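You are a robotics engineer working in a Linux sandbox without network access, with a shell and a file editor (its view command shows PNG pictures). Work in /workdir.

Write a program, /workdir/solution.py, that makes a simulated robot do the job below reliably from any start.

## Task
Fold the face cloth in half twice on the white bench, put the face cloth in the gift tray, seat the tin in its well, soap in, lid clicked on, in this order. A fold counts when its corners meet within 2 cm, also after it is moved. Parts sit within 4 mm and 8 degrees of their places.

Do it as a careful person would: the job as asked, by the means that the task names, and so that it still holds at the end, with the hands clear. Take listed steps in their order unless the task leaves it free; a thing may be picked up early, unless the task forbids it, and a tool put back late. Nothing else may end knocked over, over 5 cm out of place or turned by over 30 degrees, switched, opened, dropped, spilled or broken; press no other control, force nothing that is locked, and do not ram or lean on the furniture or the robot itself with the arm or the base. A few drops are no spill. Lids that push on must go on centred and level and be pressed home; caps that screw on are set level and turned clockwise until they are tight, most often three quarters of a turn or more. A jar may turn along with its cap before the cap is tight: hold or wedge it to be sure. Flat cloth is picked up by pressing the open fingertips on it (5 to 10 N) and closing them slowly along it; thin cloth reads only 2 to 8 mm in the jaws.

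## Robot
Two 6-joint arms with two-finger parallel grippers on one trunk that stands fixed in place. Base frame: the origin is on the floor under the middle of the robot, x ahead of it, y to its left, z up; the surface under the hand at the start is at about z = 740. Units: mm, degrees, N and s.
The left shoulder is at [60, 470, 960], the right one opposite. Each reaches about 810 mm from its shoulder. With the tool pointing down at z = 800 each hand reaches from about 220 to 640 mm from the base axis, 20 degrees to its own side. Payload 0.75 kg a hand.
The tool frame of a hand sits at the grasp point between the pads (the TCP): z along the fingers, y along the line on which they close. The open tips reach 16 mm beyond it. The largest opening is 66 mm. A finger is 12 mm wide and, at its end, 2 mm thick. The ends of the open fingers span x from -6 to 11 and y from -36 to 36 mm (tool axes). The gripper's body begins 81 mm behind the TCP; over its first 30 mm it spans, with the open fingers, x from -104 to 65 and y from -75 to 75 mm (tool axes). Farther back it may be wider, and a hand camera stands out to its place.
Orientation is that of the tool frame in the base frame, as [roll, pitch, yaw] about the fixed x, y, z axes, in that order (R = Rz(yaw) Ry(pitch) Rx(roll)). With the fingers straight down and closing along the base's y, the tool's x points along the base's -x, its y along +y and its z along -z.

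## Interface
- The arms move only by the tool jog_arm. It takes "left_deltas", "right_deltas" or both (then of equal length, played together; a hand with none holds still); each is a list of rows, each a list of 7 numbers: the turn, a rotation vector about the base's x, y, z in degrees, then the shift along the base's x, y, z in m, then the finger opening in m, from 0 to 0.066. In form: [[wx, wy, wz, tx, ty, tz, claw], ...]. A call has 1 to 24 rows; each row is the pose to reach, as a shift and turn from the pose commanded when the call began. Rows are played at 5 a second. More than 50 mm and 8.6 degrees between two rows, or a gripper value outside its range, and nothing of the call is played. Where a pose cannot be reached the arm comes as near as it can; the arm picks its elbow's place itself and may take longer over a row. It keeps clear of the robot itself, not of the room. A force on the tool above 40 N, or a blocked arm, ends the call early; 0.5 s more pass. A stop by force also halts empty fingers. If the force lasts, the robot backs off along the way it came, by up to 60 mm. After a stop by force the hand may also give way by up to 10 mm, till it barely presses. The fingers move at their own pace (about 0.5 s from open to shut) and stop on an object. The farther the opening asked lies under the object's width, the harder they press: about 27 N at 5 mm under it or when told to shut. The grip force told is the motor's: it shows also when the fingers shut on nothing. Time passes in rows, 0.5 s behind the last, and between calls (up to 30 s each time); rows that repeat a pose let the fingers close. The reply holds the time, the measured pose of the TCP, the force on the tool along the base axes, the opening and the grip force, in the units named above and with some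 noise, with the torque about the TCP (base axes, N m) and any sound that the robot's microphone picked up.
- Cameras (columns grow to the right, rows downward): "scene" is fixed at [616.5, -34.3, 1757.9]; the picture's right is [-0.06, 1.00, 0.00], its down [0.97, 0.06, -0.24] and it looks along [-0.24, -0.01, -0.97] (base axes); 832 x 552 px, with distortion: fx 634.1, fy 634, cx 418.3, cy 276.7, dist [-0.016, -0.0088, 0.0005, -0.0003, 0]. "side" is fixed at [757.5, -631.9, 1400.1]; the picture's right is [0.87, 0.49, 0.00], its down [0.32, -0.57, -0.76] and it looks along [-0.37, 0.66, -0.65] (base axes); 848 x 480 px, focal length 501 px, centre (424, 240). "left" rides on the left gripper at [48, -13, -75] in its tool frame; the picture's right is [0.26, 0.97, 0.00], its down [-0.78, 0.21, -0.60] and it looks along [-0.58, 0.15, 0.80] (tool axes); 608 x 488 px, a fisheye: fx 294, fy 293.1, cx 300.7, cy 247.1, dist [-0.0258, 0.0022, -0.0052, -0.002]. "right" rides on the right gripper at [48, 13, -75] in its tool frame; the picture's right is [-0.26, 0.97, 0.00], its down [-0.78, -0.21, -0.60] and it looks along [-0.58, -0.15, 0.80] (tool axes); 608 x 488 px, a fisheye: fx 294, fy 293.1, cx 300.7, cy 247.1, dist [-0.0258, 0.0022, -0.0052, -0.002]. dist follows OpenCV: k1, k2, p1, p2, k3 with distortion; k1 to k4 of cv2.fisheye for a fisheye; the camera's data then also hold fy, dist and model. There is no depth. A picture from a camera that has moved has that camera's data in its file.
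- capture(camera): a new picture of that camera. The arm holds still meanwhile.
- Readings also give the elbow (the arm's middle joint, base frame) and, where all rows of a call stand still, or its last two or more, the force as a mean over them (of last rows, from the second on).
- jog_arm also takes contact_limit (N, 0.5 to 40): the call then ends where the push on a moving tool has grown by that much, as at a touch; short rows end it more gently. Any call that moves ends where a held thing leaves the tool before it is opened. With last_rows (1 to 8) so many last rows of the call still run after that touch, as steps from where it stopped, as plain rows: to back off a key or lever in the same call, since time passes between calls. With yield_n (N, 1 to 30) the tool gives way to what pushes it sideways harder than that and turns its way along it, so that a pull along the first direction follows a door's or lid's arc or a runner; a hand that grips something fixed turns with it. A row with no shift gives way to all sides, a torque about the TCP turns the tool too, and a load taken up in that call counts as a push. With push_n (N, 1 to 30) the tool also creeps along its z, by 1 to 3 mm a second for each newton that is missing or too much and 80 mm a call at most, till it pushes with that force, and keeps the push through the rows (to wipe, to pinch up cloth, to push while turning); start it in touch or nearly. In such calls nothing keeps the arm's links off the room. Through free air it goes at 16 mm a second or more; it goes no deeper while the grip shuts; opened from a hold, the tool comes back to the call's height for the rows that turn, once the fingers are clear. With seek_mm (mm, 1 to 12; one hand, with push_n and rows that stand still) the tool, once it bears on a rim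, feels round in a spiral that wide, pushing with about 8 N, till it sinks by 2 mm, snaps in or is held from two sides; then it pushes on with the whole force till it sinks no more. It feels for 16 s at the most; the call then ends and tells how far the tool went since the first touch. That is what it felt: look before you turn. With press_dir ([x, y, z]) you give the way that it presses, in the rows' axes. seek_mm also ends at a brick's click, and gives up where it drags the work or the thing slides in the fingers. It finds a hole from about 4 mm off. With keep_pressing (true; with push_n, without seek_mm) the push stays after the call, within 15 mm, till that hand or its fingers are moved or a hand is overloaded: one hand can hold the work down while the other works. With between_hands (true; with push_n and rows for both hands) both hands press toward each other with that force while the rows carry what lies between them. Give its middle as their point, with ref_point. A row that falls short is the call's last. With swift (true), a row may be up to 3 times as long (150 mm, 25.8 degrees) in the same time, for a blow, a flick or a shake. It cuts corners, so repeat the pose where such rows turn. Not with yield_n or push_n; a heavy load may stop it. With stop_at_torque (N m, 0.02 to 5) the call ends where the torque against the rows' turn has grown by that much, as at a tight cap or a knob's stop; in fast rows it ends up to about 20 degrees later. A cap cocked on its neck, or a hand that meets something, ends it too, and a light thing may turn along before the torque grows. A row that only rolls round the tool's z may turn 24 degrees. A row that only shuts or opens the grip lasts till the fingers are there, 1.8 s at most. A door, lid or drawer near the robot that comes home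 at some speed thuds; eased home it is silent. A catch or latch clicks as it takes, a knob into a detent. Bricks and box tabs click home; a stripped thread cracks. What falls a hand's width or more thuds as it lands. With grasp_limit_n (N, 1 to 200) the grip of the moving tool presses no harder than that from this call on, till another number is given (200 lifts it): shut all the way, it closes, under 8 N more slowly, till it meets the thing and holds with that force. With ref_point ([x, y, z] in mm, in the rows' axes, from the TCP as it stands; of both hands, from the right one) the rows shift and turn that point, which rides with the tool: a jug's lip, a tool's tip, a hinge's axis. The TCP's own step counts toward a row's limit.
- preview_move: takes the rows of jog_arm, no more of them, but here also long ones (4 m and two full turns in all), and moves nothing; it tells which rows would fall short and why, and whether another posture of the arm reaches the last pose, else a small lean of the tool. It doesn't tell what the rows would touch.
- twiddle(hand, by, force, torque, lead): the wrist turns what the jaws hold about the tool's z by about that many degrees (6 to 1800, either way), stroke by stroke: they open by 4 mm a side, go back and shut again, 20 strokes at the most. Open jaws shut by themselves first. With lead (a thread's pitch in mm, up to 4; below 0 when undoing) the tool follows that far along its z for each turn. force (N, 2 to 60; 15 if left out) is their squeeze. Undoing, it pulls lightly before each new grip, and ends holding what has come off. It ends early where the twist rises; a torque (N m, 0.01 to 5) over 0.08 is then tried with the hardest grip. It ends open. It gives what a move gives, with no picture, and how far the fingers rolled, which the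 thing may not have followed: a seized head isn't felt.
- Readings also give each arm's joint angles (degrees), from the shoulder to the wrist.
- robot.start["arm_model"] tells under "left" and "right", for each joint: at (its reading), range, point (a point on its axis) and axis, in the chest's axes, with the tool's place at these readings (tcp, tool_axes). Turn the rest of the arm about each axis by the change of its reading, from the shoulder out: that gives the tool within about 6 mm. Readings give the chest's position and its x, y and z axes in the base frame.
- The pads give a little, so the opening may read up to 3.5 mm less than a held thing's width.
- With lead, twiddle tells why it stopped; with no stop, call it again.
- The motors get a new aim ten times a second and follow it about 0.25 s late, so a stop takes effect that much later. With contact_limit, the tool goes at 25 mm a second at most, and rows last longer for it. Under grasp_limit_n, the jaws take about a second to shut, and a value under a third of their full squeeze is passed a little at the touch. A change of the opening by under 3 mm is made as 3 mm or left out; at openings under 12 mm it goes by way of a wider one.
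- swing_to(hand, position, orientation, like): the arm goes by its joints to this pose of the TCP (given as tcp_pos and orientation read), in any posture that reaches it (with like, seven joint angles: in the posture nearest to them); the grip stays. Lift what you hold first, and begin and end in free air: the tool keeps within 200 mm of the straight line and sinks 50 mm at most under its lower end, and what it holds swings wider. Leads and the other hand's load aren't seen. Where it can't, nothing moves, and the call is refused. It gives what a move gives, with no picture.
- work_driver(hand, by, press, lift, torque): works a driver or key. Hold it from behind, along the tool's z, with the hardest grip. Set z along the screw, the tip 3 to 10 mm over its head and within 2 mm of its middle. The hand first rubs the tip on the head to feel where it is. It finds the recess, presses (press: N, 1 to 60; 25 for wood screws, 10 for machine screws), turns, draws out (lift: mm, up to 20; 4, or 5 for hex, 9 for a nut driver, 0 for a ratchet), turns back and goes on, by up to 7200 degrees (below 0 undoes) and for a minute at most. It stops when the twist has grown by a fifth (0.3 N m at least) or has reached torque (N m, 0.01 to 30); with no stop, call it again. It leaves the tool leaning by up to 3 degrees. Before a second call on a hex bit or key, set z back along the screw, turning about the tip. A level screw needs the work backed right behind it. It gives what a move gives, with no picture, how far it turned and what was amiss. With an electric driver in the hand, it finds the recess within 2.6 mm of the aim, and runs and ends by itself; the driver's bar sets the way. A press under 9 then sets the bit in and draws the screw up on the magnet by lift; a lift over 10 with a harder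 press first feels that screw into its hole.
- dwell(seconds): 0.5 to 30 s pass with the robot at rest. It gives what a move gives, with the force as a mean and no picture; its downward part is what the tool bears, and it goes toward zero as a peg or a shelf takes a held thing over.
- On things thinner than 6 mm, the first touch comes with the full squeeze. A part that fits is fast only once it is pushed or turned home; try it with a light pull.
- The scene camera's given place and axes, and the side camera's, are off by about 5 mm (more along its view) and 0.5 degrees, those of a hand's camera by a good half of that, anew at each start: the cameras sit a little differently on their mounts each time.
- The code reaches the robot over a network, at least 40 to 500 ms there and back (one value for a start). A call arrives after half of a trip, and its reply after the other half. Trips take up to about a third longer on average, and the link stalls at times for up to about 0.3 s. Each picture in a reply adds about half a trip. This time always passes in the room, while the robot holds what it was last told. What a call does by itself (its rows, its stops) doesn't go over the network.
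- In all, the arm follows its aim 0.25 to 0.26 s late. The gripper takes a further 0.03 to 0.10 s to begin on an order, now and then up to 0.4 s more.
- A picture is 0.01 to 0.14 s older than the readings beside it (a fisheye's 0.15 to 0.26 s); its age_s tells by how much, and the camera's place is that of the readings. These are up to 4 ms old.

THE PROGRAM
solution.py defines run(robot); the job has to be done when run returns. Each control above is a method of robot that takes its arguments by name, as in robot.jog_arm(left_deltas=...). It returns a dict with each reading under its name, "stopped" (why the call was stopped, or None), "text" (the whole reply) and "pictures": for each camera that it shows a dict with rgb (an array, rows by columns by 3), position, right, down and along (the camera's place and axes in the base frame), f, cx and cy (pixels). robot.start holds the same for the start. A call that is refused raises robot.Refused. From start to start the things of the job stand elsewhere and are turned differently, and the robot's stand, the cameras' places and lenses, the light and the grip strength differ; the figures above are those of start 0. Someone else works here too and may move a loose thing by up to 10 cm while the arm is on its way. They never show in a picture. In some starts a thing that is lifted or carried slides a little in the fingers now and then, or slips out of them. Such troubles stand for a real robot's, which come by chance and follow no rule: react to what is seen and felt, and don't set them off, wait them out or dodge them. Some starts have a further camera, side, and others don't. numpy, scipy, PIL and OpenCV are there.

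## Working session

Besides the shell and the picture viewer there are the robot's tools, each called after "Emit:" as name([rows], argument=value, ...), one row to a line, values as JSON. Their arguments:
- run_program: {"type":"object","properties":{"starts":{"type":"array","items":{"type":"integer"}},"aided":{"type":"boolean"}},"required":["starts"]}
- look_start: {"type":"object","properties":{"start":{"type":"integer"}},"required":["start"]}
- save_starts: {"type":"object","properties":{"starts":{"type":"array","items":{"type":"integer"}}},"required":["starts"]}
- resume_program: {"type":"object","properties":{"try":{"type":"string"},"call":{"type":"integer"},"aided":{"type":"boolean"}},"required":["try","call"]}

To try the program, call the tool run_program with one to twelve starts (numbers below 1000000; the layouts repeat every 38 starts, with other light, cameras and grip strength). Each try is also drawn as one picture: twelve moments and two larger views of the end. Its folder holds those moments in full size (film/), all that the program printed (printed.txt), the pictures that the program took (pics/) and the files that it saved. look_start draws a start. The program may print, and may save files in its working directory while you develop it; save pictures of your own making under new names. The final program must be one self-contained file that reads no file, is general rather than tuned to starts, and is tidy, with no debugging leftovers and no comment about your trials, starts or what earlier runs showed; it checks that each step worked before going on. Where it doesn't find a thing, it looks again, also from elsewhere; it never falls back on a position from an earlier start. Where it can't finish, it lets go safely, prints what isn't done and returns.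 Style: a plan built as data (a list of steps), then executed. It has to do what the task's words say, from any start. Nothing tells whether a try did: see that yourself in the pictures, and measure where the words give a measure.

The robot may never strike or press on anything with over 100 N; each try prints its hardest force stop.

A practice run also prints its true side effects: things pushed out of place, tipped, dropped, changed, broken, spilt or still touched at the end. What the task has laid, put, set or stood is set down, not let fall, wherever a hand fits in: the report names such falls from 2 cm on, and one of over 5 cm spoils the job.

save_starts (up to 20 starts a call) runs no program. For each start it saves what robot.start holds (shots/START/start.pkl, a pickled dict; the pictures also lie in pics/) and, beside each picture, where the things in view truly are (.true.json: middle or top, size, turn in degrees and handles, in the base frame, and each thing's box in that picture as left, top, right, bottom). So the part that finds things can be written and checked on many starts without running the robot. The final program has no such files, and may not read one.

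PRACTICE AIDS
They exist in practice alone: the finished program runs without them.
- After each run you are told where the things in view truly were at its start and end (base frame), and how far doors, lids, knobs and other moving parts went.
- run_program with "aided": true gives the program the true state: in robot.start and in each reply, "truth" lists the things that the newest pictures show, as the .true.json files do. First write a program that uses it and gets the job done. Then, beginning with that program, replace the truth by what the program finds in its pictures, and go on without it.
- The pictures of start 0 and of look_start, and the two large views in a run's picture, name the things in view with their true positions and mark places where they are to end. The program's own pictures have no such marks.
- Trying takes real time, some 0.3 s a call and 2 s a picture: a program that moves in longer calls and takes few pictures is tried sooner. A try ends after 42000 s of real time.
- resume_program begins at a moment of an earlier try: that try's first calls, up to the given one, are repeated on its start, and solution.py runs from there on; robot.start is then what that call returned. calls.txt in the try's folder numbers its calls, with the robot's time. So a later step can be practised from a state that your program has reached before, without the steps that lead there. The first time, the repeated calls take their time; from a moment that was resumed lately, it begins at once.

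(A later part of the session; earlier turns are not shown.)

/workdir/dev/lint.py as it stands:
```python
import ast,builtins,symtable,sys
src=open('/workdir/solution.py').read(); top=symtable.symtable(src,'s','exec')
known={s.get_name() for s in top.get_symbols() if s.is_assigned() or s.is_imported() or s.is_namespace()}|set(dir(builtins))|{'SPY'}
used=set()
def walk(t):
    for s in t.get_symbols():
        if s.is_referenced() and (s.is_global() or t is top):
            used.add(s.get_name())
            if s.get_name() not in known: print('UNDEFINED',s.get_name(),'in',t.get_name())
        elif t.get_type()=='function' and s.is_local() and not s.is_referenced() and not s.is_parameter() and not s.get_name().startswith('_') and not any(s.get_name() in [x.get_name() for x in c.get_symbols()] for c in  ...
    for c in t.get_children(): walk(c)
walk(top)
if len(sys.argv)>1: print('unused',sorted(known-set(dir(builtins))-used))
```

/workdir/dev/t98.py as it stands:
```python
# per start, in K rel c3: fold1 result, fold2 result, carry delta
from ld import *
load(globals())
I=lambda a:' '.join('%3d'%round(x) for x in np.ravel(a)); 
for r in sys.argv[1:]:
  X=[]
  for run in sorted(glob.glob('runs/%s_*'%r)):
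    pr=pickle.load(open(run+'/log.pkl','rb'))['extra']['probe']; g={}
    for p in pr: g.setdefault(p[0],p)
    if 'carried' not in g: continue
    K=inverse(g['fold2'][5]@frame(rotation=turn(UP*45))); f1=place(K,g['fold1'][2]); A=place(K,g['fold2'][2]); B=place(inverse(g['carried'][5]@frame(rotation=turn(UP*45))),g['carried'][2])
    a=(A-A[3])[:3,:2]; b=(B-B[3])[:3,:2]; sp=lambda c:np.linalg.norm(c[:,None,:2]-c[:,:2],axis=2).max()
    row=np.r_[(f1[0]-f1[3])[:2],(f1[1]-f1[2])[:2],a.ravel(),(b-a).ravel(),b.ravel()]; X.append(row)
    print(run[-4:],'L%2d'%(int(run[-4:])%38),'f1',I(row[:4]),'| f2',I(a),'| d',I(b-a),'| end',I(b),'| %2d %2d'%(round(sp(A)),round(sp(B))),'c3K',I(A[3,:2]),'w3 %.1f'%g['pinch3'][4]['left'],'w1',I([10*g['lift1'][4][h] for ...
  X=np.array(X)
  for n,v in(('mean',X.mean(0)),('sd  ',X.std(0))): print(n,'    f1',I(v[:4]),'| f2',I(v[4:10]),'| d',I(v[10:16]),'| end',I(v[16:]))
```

Emit:
run_program(starts=[2356,2357,2358,2359,2363,2364,2366,2373,2374,2376,2377,2393], aided=true)

```text
start 2356: the program ran to its end; ended at 165 s after 81 calls; force stops 0; side effects: none; picture: runs/055_start2356/film.png
truly, at the start (base frame, mm): face cloth middle [528.0, -172.0, 743.0], its own corners [[333.0, -66.0, 743.0], [420.0, -355.0, 743.0], [712.0, -274.0, 743.0], [626.0, 15.0, 743.0]], 100% lying open; white bench top [680.0, 190.0, 740.0], turned -90.0 degrees; gift tray top [572.0, 247.0, 745.0], turned -95.0 degrees; gift tray middle [569.0, 210.0, 754.0], turned -95.0 degrees; soap tin middle [330.0, 313.0, 760.0], turned -129.0 degrees; round soap middle [366.0, 205.0, 758.0], turned 90.0 degrees; soap tin lid middle [318.0, 130.0, 752.0], turned -172.0 degrees; tin board middle [366.0, 205.0, 743.0], turned -90.0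 degrees; folded yellow t-shirt middle [504.0, 556.0, 775.0], turned -89.0 degrees; folded yellow t-shirt middle [521.0, 561.0, 755.0], turned -91.0 degrees; shirt board middle [510.0, 560.0, 743.0], turned -90.0 degrees
truly, at the end (base frame, mm): face cloth middle [575.0, 252.0, 760.0], its own corners [[505.0, 323.0, 754.0], [505.0, 323.0, 761.0], [519.0, 322.0, 772.0], [511.0, 312.0, 748.0]], 26% lying open; white bench top [680.0, 190.0, 740.0], turned -90.0 degrees; gift tray top [572.0, 247.0, 745.0], turned -95.0 degrees; gift tray middle [569.0, 210.0, 754.0], turned -95.0 degrees; soap tin middle [330.0, 313.0, 760.0], turned -129.0 degrees; round soap middle [366.0, 205.0, 758.0], turned 90.0 degrees; soap tin lid middle [318.0, 130.0, 752.0], turned -172.0 degrees; folded yellow t-shirt middle [504.0, 556.0, 775.0], turned -89.0 degrees; folded yellow t-shirt middle [521.0, 561.0, 755.0], turned -91.0 degrees; shirt board middle [510.0, 560.0, 743.0], turned -90.0 degrees; tin board middle [366.0, 205.0, 743.0], turned -90.0 degrees
f16 c14

start 2357: the program ran to its end; ended at 159 s after 87 calls; force stops 0; side effects: none; picture: runs/055_start2357/film.png
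truly, at the start (base frame, mm): face cloth middle [504.0, -229.0, 743.0], its own corners [[309.0, -124.0, 743.0], [396.0, -413.0, 743.0], [689.0, -330.0, 743.0], [601.0, -41.0, 743.0]], 100% lying open; white bench top [630.0, 140.0, 740.0], turned -90.0 degrees; gift tray top [532.0, 207.0, 745.0], turned -90.0 degrees; gift tray middle [532.0, 169.0, 754.0], turned -90.0 degrees; soap tin middle [289.0, 269.0, 760.0], turned 101.0 degrees; round soap middle [316.0, 155.0, 758.0], turned 90.0 degrees; soap tin lid middle [293.0, 33.0, 752.0], turned 10.0 degrees; tin board middle [316.0, 155.0, 743.0], turned -90.0 degrees
truly, at the end (base frame, mm): face cloth middle [535.0, 223.0, 759.0], its own corners [[460.0, 297.0, 752.0], [462.0, 280.0, 768.0], [474.0, 284.0, 776.0], [467.0, 282.0, 748.0]], 27% lying open; white bench top [630.0, 140.0, 740.0], turned -90.0 degrees; gift tray top [532.0, 207.0, 745.0], turned -90.0 degrees; gift tray middle [532.0, 169.0, 754.0], turned -90.0 degrees; soap tin middle [289.0, 269.0, 760.0], turned 101.0 degrees; round soap middle [316.0, 155.0, 758.0], turned 90.0 degrees; soap tin lid middle [293.0, 33.0, 752.0], turned 10.0 degrees; folded yellow t-shirt middle [454.0, 506.0, 775.0], turned -89.0 degrees; folded yellow t-shirt middle [471.0, 511.0, 755.0], turned -91.0 degrees; shirt board middle [460.0, 510.0, 743.0], turned -90.0 degrees; tin board middle [316.0, 155.0, 743.0], turned -90.0 degrees
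f18 c19

start 2358: the program ran to its end; ended at 141 s after 86 calls; force stops 0; side effects: none; picture: runs/055_start2358/film.png
truly, at the start (base frame, mm): face cloth middle [535.0, -55.0, 743.0], its own corners [[354.0, 73.0, 743.0], [406.0, -224.0, 743.0], [706.0, -178.0, 743.0], [654.0, 119.0, 743.0]], 100% lying open; white bench top [680.0, 290.0, 740.0], turned -90.0 degrees; gift tray top [560.0, 337.0, 745.0], turned -95.0 degrees; gift tray middle [557.0, 300.0, 754.0], turned -95.0 degrees; soap tin middle [366.0, 395.0, 760.0], turned 90.0 degrees; round soap middle [366.0, 305.0, 758.0], turned 90.0 degrees; soap tin lid middle [340.0, 192.0, 752.0], turned 126.0 degrees; tin board middle [366.0, 305.0, 743.0], turned -90.0 degrees
truly, at the end (base frame, mm): face cloth middle [557.0, 336.0, 759.0], its own corners [[497.0, 414.0, 756.0], [498.0, 408.0, 763.0], [509.0, 409.0, 770.0], [497.0, 413.0, 750.0]], 27% lying open; white bench top [680.0, 290.0, 740.0], turned -90.0 degrees; gift tray top [560.0, 337.0, 745.0], turned -95.0 degrees; gift tray middle [557.0, 300.0, 754.0], turned -95.0 degrees; soap tin middle [366.0, 395.0, 760.0], turned 90.0 degrees; round soap middle [366.0, 305.0, 758.0], turned 90.0 degrees; soap tin lid middle [340.0, 192.0, 752.0], turned 126.0 degrees; tin board middle [366.0, 305.0, 743.0], turned -90.0 degrees; folded yellow t-shirt middle [504.0, 656.0, 775.0], turned -89.0 degrees; folded yellow t-shirt middle [521.0, 661.0, 755.0], turned -91.0 degrees; shirt board middle [510.0, 660.0, 743.0], turned -90.0 degrees
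f15 c13

start 2359: the program ran to its end; ended at 148 s after 87 calls; force stops 0; side effects: none; picture: runs/055_start2359/film.png
truly, at the start (base frame, mm): face cloth middle [547.0, -192.0, 743.0], its own corners [[358.0, -77.0, 743.0], [430.0, -370.0, 743.0], [726.0, -303.0, 743.0], [654.0, -10.0, 743.0]], 100% lying open; white bench top [680.0, 190.0, 740.0], turned -90.0 degrees; gift tray top [585.0, 233.0, 745.0], turned -105.0 degrees; gift tray middle [576.0, 197.0, 754.0], turned -105.0 degrees; soap tin middle [311.0, 336.0, 758.0], turned 29.0 degrees; round soap middle [366.0, 205.0, 758.0], turned 90.0 degrees; soap tin lid middle [332.0, 109.0, 752.0], turned -157.0 degrees; tin board middle [366.0, 205.0, 743.0], turned -90.0 degrees; folded yellow t-shirt middle [504.0, 556.0, 775.0], turned -89.0 degrees; folded yellow t-shirt middle [521.0, 561.0, 755.0], turned -91.0 degrees
truly, at the end (base frame, mm): face cloth middle [578.0, 234.0, 759.0], its own corners [[542.0, 321.0, 758.0], [545.0, 327.0, 763.0], [558.0, 322.0, 769.0], [536.0, 319.0, 748.0]], 27% lying open; white bench top [680.0, 190.0, 740.0], turned -90.0 degrees; gift tray top [585.0, 233.0, 745.0], turned -105.0 degrees; gift tray middle [576.0, 197.0, 754.0], turned -105.0 degrees; soap tin middle [311.0, 336.0, 758.0], turned 29.0 degrees; round soap middle [366.0, 205.0, 758.0], turned 90.0 degrees; soap tin lid middle [332.0, 109.0, 752.0], turned -157.0 degrees; folded yellow t-shirt middle [504.0, 556.0, 775.0], turned -89.0 degrees; folded yellow t-shirt middle [521.0, 561.0, 755.0], turned -91.0 degrees; shirt board middle [510.0, 560.0, 743.0], turned -90.0 degrees; tin board middle [366.0, 205.0, 743.0], turned -90.0 degrees
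f22 c22

start 2363: the program ran to its end; ended at 136 s after 80 calls; force stops 0; side effects: none; picture: runs/055_start2363/film.png
truly, at the start (base frame, mm): face cloth middle [561.0, -174.0, 743.0], its own corners [[403.0, -19.0, 743.0], [406.0, -321.0, 743.0], [710.0, -323.0, 743.0], [706.0, -21.0, 743.0]], 100% lying open; white bench top [680.0, 190.0, 740.0], turned -90.0 degrees; gift tray top [570.0, 228.0, 745.0], turned -99.0 degrees; gift tray middle [564.0, 191.0, 754.0], turned -99.0 degrees; soap tin middle [363.0, 273.0, 760.0], turned 89.0 degrees; round soap middle [361.0, 183.0, 758.0], turned 89.0 degrees; soap tin lid middle [316.0, 55.0, 750.0], turned -169.0 degrees; tin board middle [361.0, 183.0, 743.0], turned -91.0 degrees; folded yellow t-shirt middle [504.0, 556.0, 775.0], turned -89.0 degrees
truly, at the end (base frame, mm): face cloth middle [570.0, 234.0, 758.0], its own corners [[509.0, 312.0, 751.0], [506.0, 311.0, 756.0], [521.0, 311.0, 770.0], [521.0, 305.0, 748.0]], 27% lying open; white bench top [680.0, 190.0, 740.0], turned -90.0 degrees; gift tray top [570.0, 228.0, 745.0], turned -99.0 degrees; gift tray middle [564.0, 191.0, 754.0], turned -99.0 degrees; soap tin middle [363.0, 273.0, 760.0], turned 89.0 degrees; round soap middle [361.0, 183.0, 758.0], turned 89.0 degrees; soap tin lid middle [316.0, 55.0, 750.0], turned -169.0 degrees; folded yellow t-shirt middle [504.0, 556.0, 775.0], turned -89.0 degrees; folded yellow t-shirt middle [521.0, 561.0, 755.0], turned -91.0 degrees; shirt board middle [510.0, 560.0, 743.0], turned -90.0 degrees; tin board middle [361.0, 183.0, 743.0], turned -91.0 degrees
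f14 c16

start 2364: the program ran to its end; ended at 156 s after 92 calls; force stops 0; side effects: none; picture: runs/055_start2364/film.png
truly, at the start (base frame, mm): face cloth middle [515.0, -216.0, 743.0], its own corners [[352.0, -65.0, 743.0], [365.0, -367.0, 743.0], [668.0, -361.0, 743.0], [656.0, -59.0, 743.0]], 100% lying open; white bench top [680.0, 190.0, 740.0], turned -90.0 degrees; gift tray top [564.0, 229.0, 745.0], turned -83.0 degrees; gift tray middle [569.0, 191.0, 754.0], turned -83.0 degrees; soap tin middle [286.0, 289.0, 756.0], turned -81.0 degrees; round soap middle [351.0, 195.0, 758.0], turned 90.0 degrees; soap tin lid middle [317.0, 109.0, 752.0], turned -119.0 degrees; tin board middle [351.0, 195.0, 743.0], turned -90.0 degrees; folded yellow t-shirt middle [504.0, 556.0, 775.0], turned -89.0 degrees; folded yellow t-shirt middle [521.0, 561.0, 755.0], turned -91.0 degrees; shirt board middle [510.0, 560.0, 743.0], turned -90.0 degrees
truly, at the end (base frame, mm): face cloth middle [560.0, 233.0, 758.0], its own corners [[486.0, 290.0, 755.0], [488.0, 302.0, 759.0], [496.0, 306.0, 770.0], [495.0, 300.0, 748.0]], 27% lying open; white bench top [680.0, 190.0, 740.0], turned -90.0 degrees; gift tray top [564.0, 229.0, 745.0], turned -83.0 degrees; gift tray middle [569.0, 191.0, 754.0], turned -83.0 degrees; soap tin middle [286.0, 289.0, 756.0], turned -81.0 degrees; round soap middle [351.0, 195.0, 758.0], turned 90.0 degrees; soap tin lid middle [317.0, 109.0, 752.0], turned -119.0 degrees; folded yellow t-shirt middle [504.0, 556.0, 775.0], turned -89.0 degrees; folded yellow t-shirt middle [521.0, 561.0, 755.0], turned -91.0 degrees; shirt board middle [510.0, 560.0, 743.0], turned -90.0 degrees; tin board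 middle [351.0, 195.0, 743.0], turned -90.0 degrees
f15 c18

start 2366: the program ran to its end; ended at 174 s after 85 calls; force stops 0; side effects: none; picture: runs/055_start2366/film.png
truly, at the start (base frame, mm): face cloth middle [541.0, -204.0, 743.0], its own corners [[408.0, -27.0, 743.0], [366.0, -326.0, 743.0], [665.0, -374.0, 743.0], [707.0, -75.0, 743.0]], 100% lying open; white bench top [680.0, 190.0, 740.0], turned -90.0 degrees; gift tray top [573.0, 240.0, 745.0], turned -90.0 degrees; gift tray middle [573.0, 202.0, 754.0], turned -90.0 degrees; soap tin middle [324.0, 330.0, 760.0], turned 124.0 degrees; round soap middle [366.0, 205.0, 758.0], turned 90.0 degrees; soap tin lid middle [343.0, 114.0, 752.0], turned -164.0 degrees; tin board middle [366.0, 205.0, 743.0], turned -90.0 degrees; folded yellow t-shirt middle [504.0, 556.0, 775.0], turned -89.0 degrees; folded yellow t-shirt middle [521.0, 561.0, 755.0], turned -91.0 degrees; shirt board middle [510.0, 560.0, 743.0], turned -90.0 degrees
truly, at the end (base frame, mm): face cloth middle [573.0, 242.0, 759.0], its own corners [[505.0, 305.0, 754.0], [505.0, 315.0, 758.0], [516.0, 323.0, 767.0], [506.0, 306.0, 748.0]], 27% lying open; white bench top [680.0, 190.0, 740.0], turned -90.0 degrees; gift tray top [573.0, 240.0, 745.0], turned -90.0 degrees; gift tray middle [572.0, 202.0, 754.0], turned -90.0 degrees; soap tin middle [324.0, 330.0, 760.0], turned 124.0 degrees; round soap middle [366.0, 205.0, 758.0], turned 90.0 degrees; soap tin lid middle [343.0, 114.0, 752.0], turned -164.0 degrees; folded yellow t-shirt middle [504.0, 556.0, 775.0], turned -89.0 degrees; folded yellow t-shirt middle [521.0, 561.0, 755.0], turned -91.0 degrees; shirt board middle [510.0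, 560.0, 743.0], turned -90.0 degrees; tin board middle [366.0, 205.0, 743.0], turned -90.0 degrees
f14 c21

start 2373: the program ran to its end; ended at 160 s after 84 calls; force stops 0; side effects: none; picture: runs/055_start2373/film.png
truly, at the start (base frame, mm): face cloth middle [486.0, -248.0, 743.0], its own corners [[281.0, -165.0, 743.0], [399.0, -442.0, 743.0], [681.0, -328.0, 743.0], [562.0, -51.0, 743.0]], 100% lying open; white bench top [630.0, 140.0, 740.0], turned -90.0 degrees; gift tray top [530.0, 193.0, 745.0], turned -90.0 degrees; gift tray middle [530.0, 156.0, 754.0], turned -90.0 degrees; soap tin middle [291.0, 289.0, 760.0], turned -168.0 degrees; round soap middle [316.0, 155.0, 758.0], turned 90.0 degrees; soap tin lid middle [300.0, 79.0, 752.0], turned -33.0 degrees; tin board middle [316.0, 155.0, 743.0], turned -90.0 degrees; folded yellow t-shirt middle [454.0, 506.0, 775.0], turned -89.0 degrees; folded yellow t-shirt middle [471.0, 511.0, 755.0], turned -91.0 degrees; shirt board middle [460.0, 510.0, 743.0], turned -90.0 degrees
truly, at the end (base frame, mm): face cloth middle [532.0, 200.0, 758.0], its own corners [[469.0, 279.0, 759.0], [465.0, 272.0, 765.0], [478.0, 273.0, 770.0], [468.0, 279.0, 748.0]], 27% lying open; white bench top [630.0, 140.0, 740.0], turned -90.0 degrees; gift tray top [530.0, 193.0, 745.0], turned -90.0 degrees; gift tray middle [530.0, 156.0, 754.0], turned -90.0 degrees; soap tin middle [291.0, 289.0, 760.0], turned -168.0 degrees; round soap middle [316.0, 155.0, 758.0], turned 90.0 degrees; soap tin lid middle [300.0, 79.0, 752.0], turned -33.0 degrees; folded yellow t-shirt middle [454.0, 506.0, 775.0], turned -89.0 degrees; folded yellow t-shirt middle [471.0, 511.0, 755.0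], turned -91.0 degrees; shirt board middle [460.0, 510.0, 743.0], turned -90.0 degrees; tin board middle [316.0, 155.0, 743.0], turned -90.0 degrees
f16 c13

start 2374: the program ran to its end; ended at 145 s after 83 calls; force stops 0; side effects: none; picture: runs/055_start2374/film.png
truly, at the start (base frame, mm): face cloth middle [524.0, -122.0, 743.0], its own corners [[344.0, 7.0, 743.0], [394.0, -291.0, 743.0], [694.0, -246.0, 743.0], [644.0, 51.0, 743.0]], 100% lying open; white bench top [730.0, 290.0, 740.0], turned -90.0 degrees; gift tray top [631.0, 326.0, 745.0], turned -85.0 degrees; gift tray middle [634.0, 289.0, 754.0], turned -85.0 degrees; soap tin middle [392.0, 443.0, 760.0], turned 78.0 degrees; round soap middle [410.0, 316.0, 758.0], turned 91.0 degrees; soap tin lid middle [388.0, 181.0, 751.0], turned 86.0 degrees; tin board middle [410.0, 316.0, 743.0], turned -89.0 degrees
truly, at the end (base frame, mm): face cloth middle [627.0, 333.0, 759.0], its own corners [[554.0, 401.0, 756.0], [553.0, 399.0, 763.0], [568.0, 401.0, 771.0], [558.0, 397.0, 748.0]], 26% lying open; white bench top [730.0, 290.0, 740.0], turned -90.0 degrees; gift tray top [631.0, 326.0, 745.0], turned -85.0 degrees; gift tray middle [634.0, 289.0, 754.0], turned -85.0 degrees; soap tin middle [392.0, 443.0, 760.0], turned 78.0 degrees; round soap middle [410.0, 316.0, 758.0], turned 91.0 degrees; soap tin lid middle [388.0, 181.0, 751.0], turned 86.0 degrees; tin board middle [410.0, 316.0, 743.0], turned -89.0 degrees; folded yellow t-shirt middle [554.0, 656.0, 775.0], turned -89.0 degrees; folded yellow t-shirt middle [571.0, 661.0, 755.0], turned -91.0 degrees; shirt board middle [560.0, 660.0, 743.0], turned -90.0 degrees
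f15 c15

start 2376: the program ran to its end; ended at 166 s after 85 calls; force stops 0; side effects: none; picture: runs/055_start2376/film.png
truly, at the start (base frame, mm): face cloth middle [559.0, -143.0, 743.0], its own corners [[406.0, 17.0, 743.0], [400.0, -285.0, 743.0], [703.0, -296.0, 743.0], [709.0, 6.0, 743.0]], 100% lying open; white bench top [680.0, 190.0, 740.0], turned -90.0 degrees; gift tray top [574.0, 229.0, 745.0], turned -74.0 degrees; gift tray middle [584.0, 192.0, 754.0], turned -74.0 degrees; soap tin middle [312.0, 326.0, 759.0], turned -169.0 degrees; round soap middle [355.0, 216.0, 758.0], turned 87.0 degrees; soap tin lid middle [351.0, 126.0, 752.0], turned 87.0 degrees; tin board middle [355.0, 216.0, 743.0], turned -93.0 degrees
truly, at the end (base frame, mm): face cloth middle [571.0, 233.0, 759.0], its own corners [[491.0, 290.0, 754.0], [495.0, 296.0, 757.0], [497.0, 296.0, 769.0], [503.0, 287.0, 748.0]], 27% lying open; white bench top [680.0, 190.0, 740.0], turned -90.0 degrees; gift tray top [574.0, 229.0, 745.0], turned -74.0 degrees; gift tray middle [584.0, 192.0, 754.0], turned -74.0 degrees; soap tin middle [312.0, 326.0, 759.0], turned -169.0 degrees; round soap middle [355.0, 216.0, 758.0], turned 87.0 degrees; soap tin lid middle [351.0, 126.0, 752.0], turned 87.0 degrees; folded yellow t-shirt middle [503.0, 556.0, 775.0], turned -89.0 degrees; folded yellow t-shirt middle [520.0, 561.0, 755.0], turned -91.0 degrees; shirt board middle [510.0, 560.0, 743.0], turned -90.0 degrees; tin board middle [355.0, 216.0, 743.0], turned -93.0 degrees
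f12 c12

start 2377: the program ran to its end; ended at 141 s after 84 calls; force stops 0; side effects: none; picture: runs/055_start2377/film.png
truly, at the start (base frame, mm): face cloth middle [504.0, -21.0, 743.0], its own corners [[371.0, 157.0, 743.0], [328.0, -142.0, 743.0], [628.0, -191.0, 743.0], [671.0, 108.0, 743.0]], 100% lying open; white bench top [680.0, 340.0, 740.0], turned -90.0 degrees; gift tray top [582.0, 378.0, 745.0], turned -105.0 degrees; gift tray middle [573.0, 342.0, 754.0], turned -105.0 degrees; soap tin middle [313.0, 426.0, 759.0], turned -143.0 degrees; round soap middle [361.0, 349.0, 758.0], turned 91.0 degrees; soap tin lid middle [307.0, 266.0, 751.0], turned -110.0 degrees; tin board middle [361.0, 349.0, 743.0], turned -89.0 degrees
truly, at the end (base frame, mm): face cloth middle [575.0, 378.0, 758.0], its own corners [[530.0, 464.0, 757.0], [530.0, 464.0, 763.0], [542.0, 460.0, 771.0], [531.0, 462.0, 748.0]], 27% lying open; white bench top [680.0, 340.0, 740.0], turned -90.0 degrees; gift tray top [582.0, 378.0, 745.0], turned -105.0 degrees; gift tray middle [573.0, 342.0, 754.0], turned -105.0 degrees; soap tin middle [313.0, 426.0, 759.0], turned -143.0 degrees; round soap middle [361.0, 349.0, 758.0], turned 91.0 degrees; soap tin lid middle [307.0, 266.0, 751.0], turned -110.0 degrees; tin board middle [361.0, 349.0, 743.0], turned -89.0 degrees; folded yellow t-shirt middle [504.0, 706.0, 775.0], turned -89.0 degrees; folded yellow t-shirt middle [521.0, 711.0, 755.0], turned -91.0 degrees; shirt board middle [510.0, 710.0, 743.0], turned -90.0 degrees
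f15 c12

start 2393: the program ran to its end; ended at 167 s after 83 calls; force stops 0; side effects: none; picture: runs/055_start2393/film.png
truly, at the start (base frame, mm): face cloth middle [532.0, -252.0, 743.0], its own corners [[369.0, -102.0, 743.0], [382.0, -403.0, 743.0], [686.0, -396.0, 743.0], [672.0, -95.0, 743.0]], 100% lying open; white bench top [680.0, 140.0, 740.0], turned -90.0 degrees; gift tray top [575.0, 181.0, 745.0], turned -97.0 degrees; gift tray middle [571.0, 144.0, 754.0], turned -97.0 degrees; soap tin middle [346.0, 227.0, 760.0], turned 19.0 degrees; round soap middle [366.0, 155.0, 758.0], turned 90.0 degrees; soap tin lid middle [333.0, 16.0, 750.0], turned 111.0 degrees; tin board middle [366.0, 155.0, 743.0], turned -90.0 degrees
truly, at the end (base frame, mm): face cloth middle [570.0, 184.0, 759.0], its own corners [[528.0, 271.0, 756.0], [514.0, 258.0, 763.0], [533.0, 267.0, 770.0], [515.0, 266.0, 750.0]], 27% lying open; white bench top [680.0, 140.0, 740.0], turned -90.0 degrees; gift tray top [575.0, 181.0, 745.0], turned -97.0 degrees; gift tray middle [571.0, 144.0, 754.0], turned -97.0 degrees; soap tin middle [346.0, 227.0, 760.0], turned 19.0 degrees; round soap middle [366.0, 155.0, 758.0], turned 90.0 degrees; soap tin lid middle [333.0, 16.0, 750.0], turned 111.0 degrees; folded yellow t-shirt middle [504.0, 506.0, 775.0], turned -89.0 degrees; folded yellow t-shirt middle [521.0, 511.0, 755.0], turned -91.0 degrees; shirt board middle [510.0, 510.0, 743.0], turned -90.0 degrees; tin board middle [366.0, 155.0, 743.0], turned -90.0 degrees
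f18 c21
```

```bash
cd /workdir; python3 dev/t108.py slope 055; python3 dev/t108.py slack 055 | grep -E "^\(|median"; python3 dev/t98.py 055
```

```text
(68,)
  0 2356 d  -4   8  -5  13  -5  17 | before  -5   1  -3  -4  10  -6 | down c3  45  -4  13 open  27 -16   3 end  16 -20 c2  11  -8 w 9.0
  0 2358 d  -4   8  -3  -1  -2   2 | before   4  -7   5  -3  15  -2 | down c3  44  -9  15 open  11 -12   7 end   5 -17 c2  15  -8 w 9.7
  0 2363 d  -9  -3 -11   2  -9   9 | before  -5   5  -5  -2   7  -3 | down c3  45  -4  10 open  21  -6   3 end  12 -10 c2   6  -8 w 9.5
  0 2366 d  -4   7  -7   9  -6  16 | before   3  -8   4   0  13   3 | down c3  44  -8  12 open  16 -13   5 end   9 -17 c2   1   1 w 9.5
  0 2374 d   0   3  -2   7  -1   9 | before  -4   0  -3  -6  11  -4 | down c3  41  -2  12 open   9  -5   3 end   1 -10 c2   5   1 w 9.9
  0 2377 d  -3   7  -5   6  -3   9 | before   1  -6   3  -5  14  -6 | down c3  45  -8  14 open  16 -12   3 end   6 -19 c2  12  -9 w 9.4
  median  -4   7  -5   7  -4   9  mad-sd   1   1   3   5   3   5
(80,)
  0 2357 d  -3  14  -1   7  -2  14 | before  -7   0  -4 -10   8 -11 | down c3  47   5  15 open  31  -3  13 end   3 -10 c2   5  -3 w 10.1
  0 2359 d  -2   2  -2   4  -3   4 | before   6   3   6   7  22   8 | down c3  46 -10  15 open  16  -8   3 end   5 -16 c2  10   6 w 9.3
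  0 2364 d  -1   0  -4   3  -5   8 | before  -7 -10  -3  -1   5  -2 | down c3  47   2  12 open  14  -2   3 end   2  -4 c2  -1   1 w 8.8
  0 2373 d  -3   0  -4   0  -4   3 | before   4   0   2  -7  15  -7 | down c3  44   2  12 open  15   0  10 end  -3  -3 c2   7   2 w 9.5
  0 2376 d   0   9  -5   6  -5  11 | before -11  -4  -2   4   0  -1 | down c3  48   7  14 open  17   4   3 end  10   2 c2   0   5 w 8.7
  0 2393 d   3   8   1   2   0   8 | before   8   1   1 -10  17  -2 | down c3  46  -6  13 open   8  -7  11 end  -1 -12 c2   7   5 w 9.0
  median  -1   5  -3   4  -3   8  mad-sd   2   6   3   3   2   5
(0,)
  median  -2   6  -5   6  -5  10  mad-sd   2   6   3   3   2   2
(12,)
  median  -3   7  -3   3  -3   6  mad-sd   2   1   2   5   1   4
2356 L 0 f1  -4   1  -6   4 | f2  -5   1  -3  -4  10  -6 | d  -4   8  -5  13  -5  17 | end  -9   9  -9   9   5  12 | 16 14 c3K  -1   0 w3 9.4 w1  40  40
2357 L 1 f1  -8  -1  -8   7 | f2  -7   0  -4 -10   8 -11 | d  -3  14  -1   7  -2  14 | end -10  13  -5  -3   7   3 | 18 19 c3K   1   6 w3 10.6 w1  41  41
2358 L 2 f1   3  -8  -8   3 | f2   4  -7   5  -3  15  -2 | d  -4   8  -3  -1  -2   2 | end   0   1   2  -5  13  -1 | 15 13 c3K  -3   3 w3 9.8 w1  43  42
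2359 L 3 f1   8   1   0   1 | f2   6   3   6   7  22   8 | d  -2   2  -2   4  -3   4 | end   5   4   5  11  19  12 | 23 22 c3K  -2  -2 w3 9.6 w1  39  54
2363 L 7 f1  -6   5  -7   7 | f2  -5   5  -5  -2   7  -3 | d  -9  -3 -11   2  -9   9 | end -14   3 -16   1  -2   6 | 14 16 c3K   3  -2 w3 9.9 w1  42  42
2364 L 8 f1  -8 -11 -11   4 | f2  -7 -10  -3  -1   5  -2 | d  -1   0  -4   3  -5   8 | end  -8 -11  -7   2   1   6 | 15 19 c3K   3   4 w3 9.2 w1  24  48
2366 L10 f1   3  -9 -10   1 | f2   3  -8   4   0  13   3 | d  -4   7  -7   9  -6  16 | end  -1  -1  -3   9   7  19 | 15 21 c3K  -5   1 w3 9.8 w1  62  56
2373 L17 f1   5  -1  -3   3 | f2   4   0   2  -7  15  -7 | d  -3   0  -4   0  -4   3 | end   1   0  -2  -7  11  -4 | 17 13 c3K  -1   4 w3 9.7 w1  39  53
2374 L18 f1  -4  -1  -4   4 | f2  -4   0  -3  -6  11  -4 | d   0   3  -2   7  -1   9 | end  -4   4  -5   2  10   5 | 15 15 c3K   2   4 w3 10.5 w1  43  43
2376 L20 f1 -13  -3 -15  10 | f2 -11  -4  -2   4   0  -1 | d   0   9  -5   6  -5  11 | end -12   4  -7  10  -5  10 | 13 12 c3K   2   2 w3 9.1 w1  38  42
2377 L21 f1   1  -9 -10   6 | f2   1  -6   3  -5  14  -6 | d  -3   7  -5   6  -3   9 | end  -2   1  -2   1  11   3 | 15 13 c3K  -3   4 w3 9.5 w1  56  41
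2393 L37 f1   8   0  -4  -6 | f2   8   1   1 -10  17  -2 | d   3   8   1   2   0   8 | end  11   9   1  -8  17   6 | 18 21 c3K  -4   3 w3 9.4 w1  56  36
mean     f1  -1  -3  -7   4 | f2  -1  -2   0  -3  11  -3 | d  -2   5  -4   5  -4   9 | end  -4   3  -4   2   8   6
sd       f1   7   5   4   4 | f2   6   5   4   5   6   5 | d   3   5   3   4   2   5 | end   7   6   5   6   7   6
```

```bash
cd /workdir; ls; ls src dev | head -150; cat dev/build.sh; cat dev/x31.py
```

```text
__pycache__
dev
pics
runs
shots
solution.py
src
start0
dev:
an1.py
an2.py
build.sh
camerr.py
e1.py
e2.py
e3.py
e4.py
f1.py
fing.py
fing2.py
g_fold_014.py
g_fold_025.py
g_fold_026.py
g_fold_028.py
g_fold_029.py
g_fold_030.py
g_fold_032.py
g_fold_033.py
g_fold_034.py
g_fold_041.py
g_fold_045.py
g_fold_052.py
g_fold_old.py
geo.py
h_pack_021.py
h_pack_034.py
h_pack_052.py
hooks.py
img
kin.py
layouts.txt
ld.py
lib0.py
lint.py
m10.py
m11.py
m12.py
m13.py
m14.py
m4.py
m5.py
m6.py
m7.py
m8.py
m9.py
mkstate.py
mock.py
mont.py
ov.py
pm.py
pm2.py
pm3.py
poseerr.pkl
rbuild.sh
rbuild2.sh
resume.py
resume2.py
sheet.py
sol_053.py
states_034.pkl
t1.py
t10.py
t100.py
t101.py
t102.py
t103.py
t104.py
t105.py
t106.py
t107.py
t108.py
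t11.py
t12.py
t13.py
t14.py
t15.py
t16.py
t17.py
t18.py
t19.py
t2.py
t20.py
t21.py
t22.py
t23.py
t24.py
t25.py
t26.py
t27.py
t28.py
t29.py
t3.py
t30.py
t31.py
t32.py
t33.py
t4.py
t40.py
t41.py
t42.py
t43.py
t44.py
t45.py
t5.py
t50.py
t51.py
t52.py
t53.py
t54.py
t55.py
t56.py
t57.py
t58.py
t59.py
t6.py
t60.py
t61.py
t62.py
t63.py
t64.py
t65.py
t66.py
t67.py
t68.py
t69.py
t7.py
t70.py
t71.py
t72.py
t73.py
t74.py
t75.py
t76.py
t77.py
t78.py
t79.py
t8.py
t80.py
t81.py
t82.py
t83.py
t84.py
t85.py
t86.py
t87.py
t88.py
t89.py
#!/bin/bash
# build.sh [experiment]  -> solution.py
cd /workdir
if [ -n "$1" ]; then cat src/[a-y]_*.py dev/hooks.py dev/$1.py > solution.py; else cat src/[a-y]_*.py | grep -vE '^\s*(probe|note)\(' > solution.py; fi
python3 -m py_compile solution.py && python3 dev/lint.py && wc -l solution.py
LOOKS.update(down3=['left'],open3=['left'],carried=['left'])
SECOND=SECOND._replace(short=42,aside=-2.0)
def fold_away(job):
    """The first fold: both hands take the near corners, draw the cloth within reach and lay them on the far ones."""
    rig = job.rig
    outline = survey_cloth(job, 0)
    corners, site = corners_of(outline), folding_site(job.scene, outline)
    job.free_spot = site + (-85, -40, 0)
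    across = unit(corners[0] - corners[1])
    ahead, grips = np.cross(across, UP), {}
    for hand, corner in zip(HANDS, corners):
        point = edge_point(outline, corner - SIDE[hand] * across * 20, -ahead) + ahead * (FIRST.opening / 2 - FIRST.outside)
        grips[hand] = reaching(rig.arms[hand], point, azimuth_of(ahead) - 90 * SIDE[hand], 10, SIDE[hand] * FIRST.roll)
    rig.follow({hand: [moved(grips[hand], UP * 110)] for hand in HANDS}, opening=FIRST.opening)
    pinch(job, outline, grips, FIRST)
    taut_span = (rig.left.tips - rig.right.tips) @ across + 10 - P['slack']
    aside = ((rig.left.tips + rig.right.tips) / 2 - corners[:2].mean(0)) @ across + FIRST.aside - P['slack'] / 2
    job.way_down = {hand: [moved(grips[hand], UP * 8)] for hand in HANDS}
    rig.follow({hand: [moved(grips[hand], UP * 45)] for hand in HANDS}, step=15)
    probe(job, "lift1")
    check_hold(job, HANDS, 1.9)

    def hem(middles, azimuth):
        return {hand: [reaching(rig.arms[hand], middle + heading(azimuth + 90 * SIDE[hand]) * taut_span / 2,
                                azimuth - 90 * SIDE[hand], 10) for middle in middles] for hand in HANDS}

    job.way_down = hem([site + (-back - FIRST.short, -CLOTH / 2, height + FIRST.height) for back, height in ARC], 0)
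    rig.follow(hem([site + (-169, -CLOTH / 2, 30), site + (-204, -CLOTH / 2, 125)], 0), step=20, hold=1)
    drawn = cloth_outline(rig.look("scene"))
    if drawn is None:
        raise Trouble("the cloth is out of sight")
    far = dict(zip(HANDS, corners_of(drawn, 0)[:1:-1]))
    across = unit(far["left"] - far["right"])
    ahead = np.cross(across, UP)
    goal = level((far["left"] + far["right"]) / 2, BENCH + FIRST.height) - ahead * FIRST.short + across * aside
    probe(job, "drag", (np.array([far["right"], far["left"]]), site))
    lay_hem(job, hem([goal - ahead * back + UP * height for back, height in ARC], azimuth_of(ahead)), far, ahead)



def landing(arm,corner,lean):
    s=P['slope']; k=(s-56)/34
    st=[(157+20*k,7,215,max(75,s)),(149+20*k,6,168,max(75,s)),(122+17*k,5,130,max(71,s)),(93+12*k,3,92,s),(66+8*k,2,58,s),(50+5*k,1,34,s),(44.5,0,14-10*np.cos(np.radians(s)),s)]
    return corner_path(arm,corner,st,lean)
def lay_corner(job, corner, lean):
    rig, arm = job.rig, job.rig.left
    path = landing(arm, corner, lean)
    rig.follow({"left": path[1:]}, step=15, hold=1)
    for _ in range(4):
        if arm.pose[2, 3] - path[-1][2, 3] > 1.5:
            rig.sink("left", min(arm.pose[2, 3] - path[-1][2, 3], 10))
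    probe(job, "down3", corner)
    job.way_down={}
    pin=place(arm.pose,np.add(FINGERTIPS,(0,-arm.width/2,0))); note('pin',place(inverse(corner),pin))
    W=(13,13,16,16,19,22,25,28,31,34,37,42,48,54,60,66,66,66); poses=[]
    for i,w in enumerate(W):
        rot=turn(corner[:3,1]*min(3.2*(i+1),101-P['slope']))@arm.pose[:3,:3]
        poses.append(tilted_into_reach(arm,frame(pin-rot@np.add(FINGERTIPS,(0,-w/2,0)),rot)))
    rig.trace('left',poses,(0,)+W[:-1])
    probe(job, "open3", corner)
    note('pin',place(inverse(corner),place(arm.pose,np.add(FINGERTIPS,(0,-arm.width/2,0)))),'low',place(inverse(corner),place(arm.pose,np.add(FINGERTIPS,(0,arm.width/2,0)))))
    up=lambda h:tilted_into_reach(arm,moved(arm.pose,UP*h-corner[:3,0]*min(h/5,6)))
    rig.follow({"left": [up(25),up(100)]}, step=12)
    probe(job, "carried", corner)
def CARRY(job,to_tray=True):
    rig, arm = job.rig, job.rig.left
    outline = survey_cloth(job, 2)
    update_tray(job, job.scene)
    corner, overhang = open_corner(job, outline)
    probe(job, "fold2", corner)
    lean = arm.least_lean(lambda lean: [moved(scooping(corner, lean)[end], UP * 30) for end in (0, -1)])
    clamp_corner(job, outline, corner, overhang, lean)
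    way_up = corner_path(arm, corner, LIFTING, lean)
    job.way_down = {"left": way_up[:1]}
    rig.follow({"left": way_up[1:2]}, step=15, hold=1)
    probe(job, "lift3", corner)
    check_hold(job, ["left"], 6.5)
    rig.follow({"left": way_up[2:]}, step=18, hold=3)
    probe(job, "hang3", corner)
    for _ in range(4):
        corner = job.tray @ CORNER_IN_TRAY
        above = landing(arm, corner, lean)[0]
        rig.follow({"left": [arm.raised_to(above[2, 3]), above]}, step=22, hold=2)
        if update_tray(job, rig.look("scene")) < 8:
            return lay_corner(job, corner, lean)
VARIANTS=[dict(slope=s,slack=k) for k in (0,12) for s in (68,80)]
P.update(VARIANTS[0])
PLAN[2]=PLAN[2]._replace(action=fold_away); PLAN[4]=Step("lay the cloth in the tray", CARRY, cloth_is_in_tray, 1)
def experiment(job):
    P.update(VARIANTS[[0,1,2,3,7,8,10,17,18,20,21,37].index(layout())%4])
    prepare(job)
    left=carry_out(job,PLAN[2:5])
    if left: print('FAILED',left[0].name)
```

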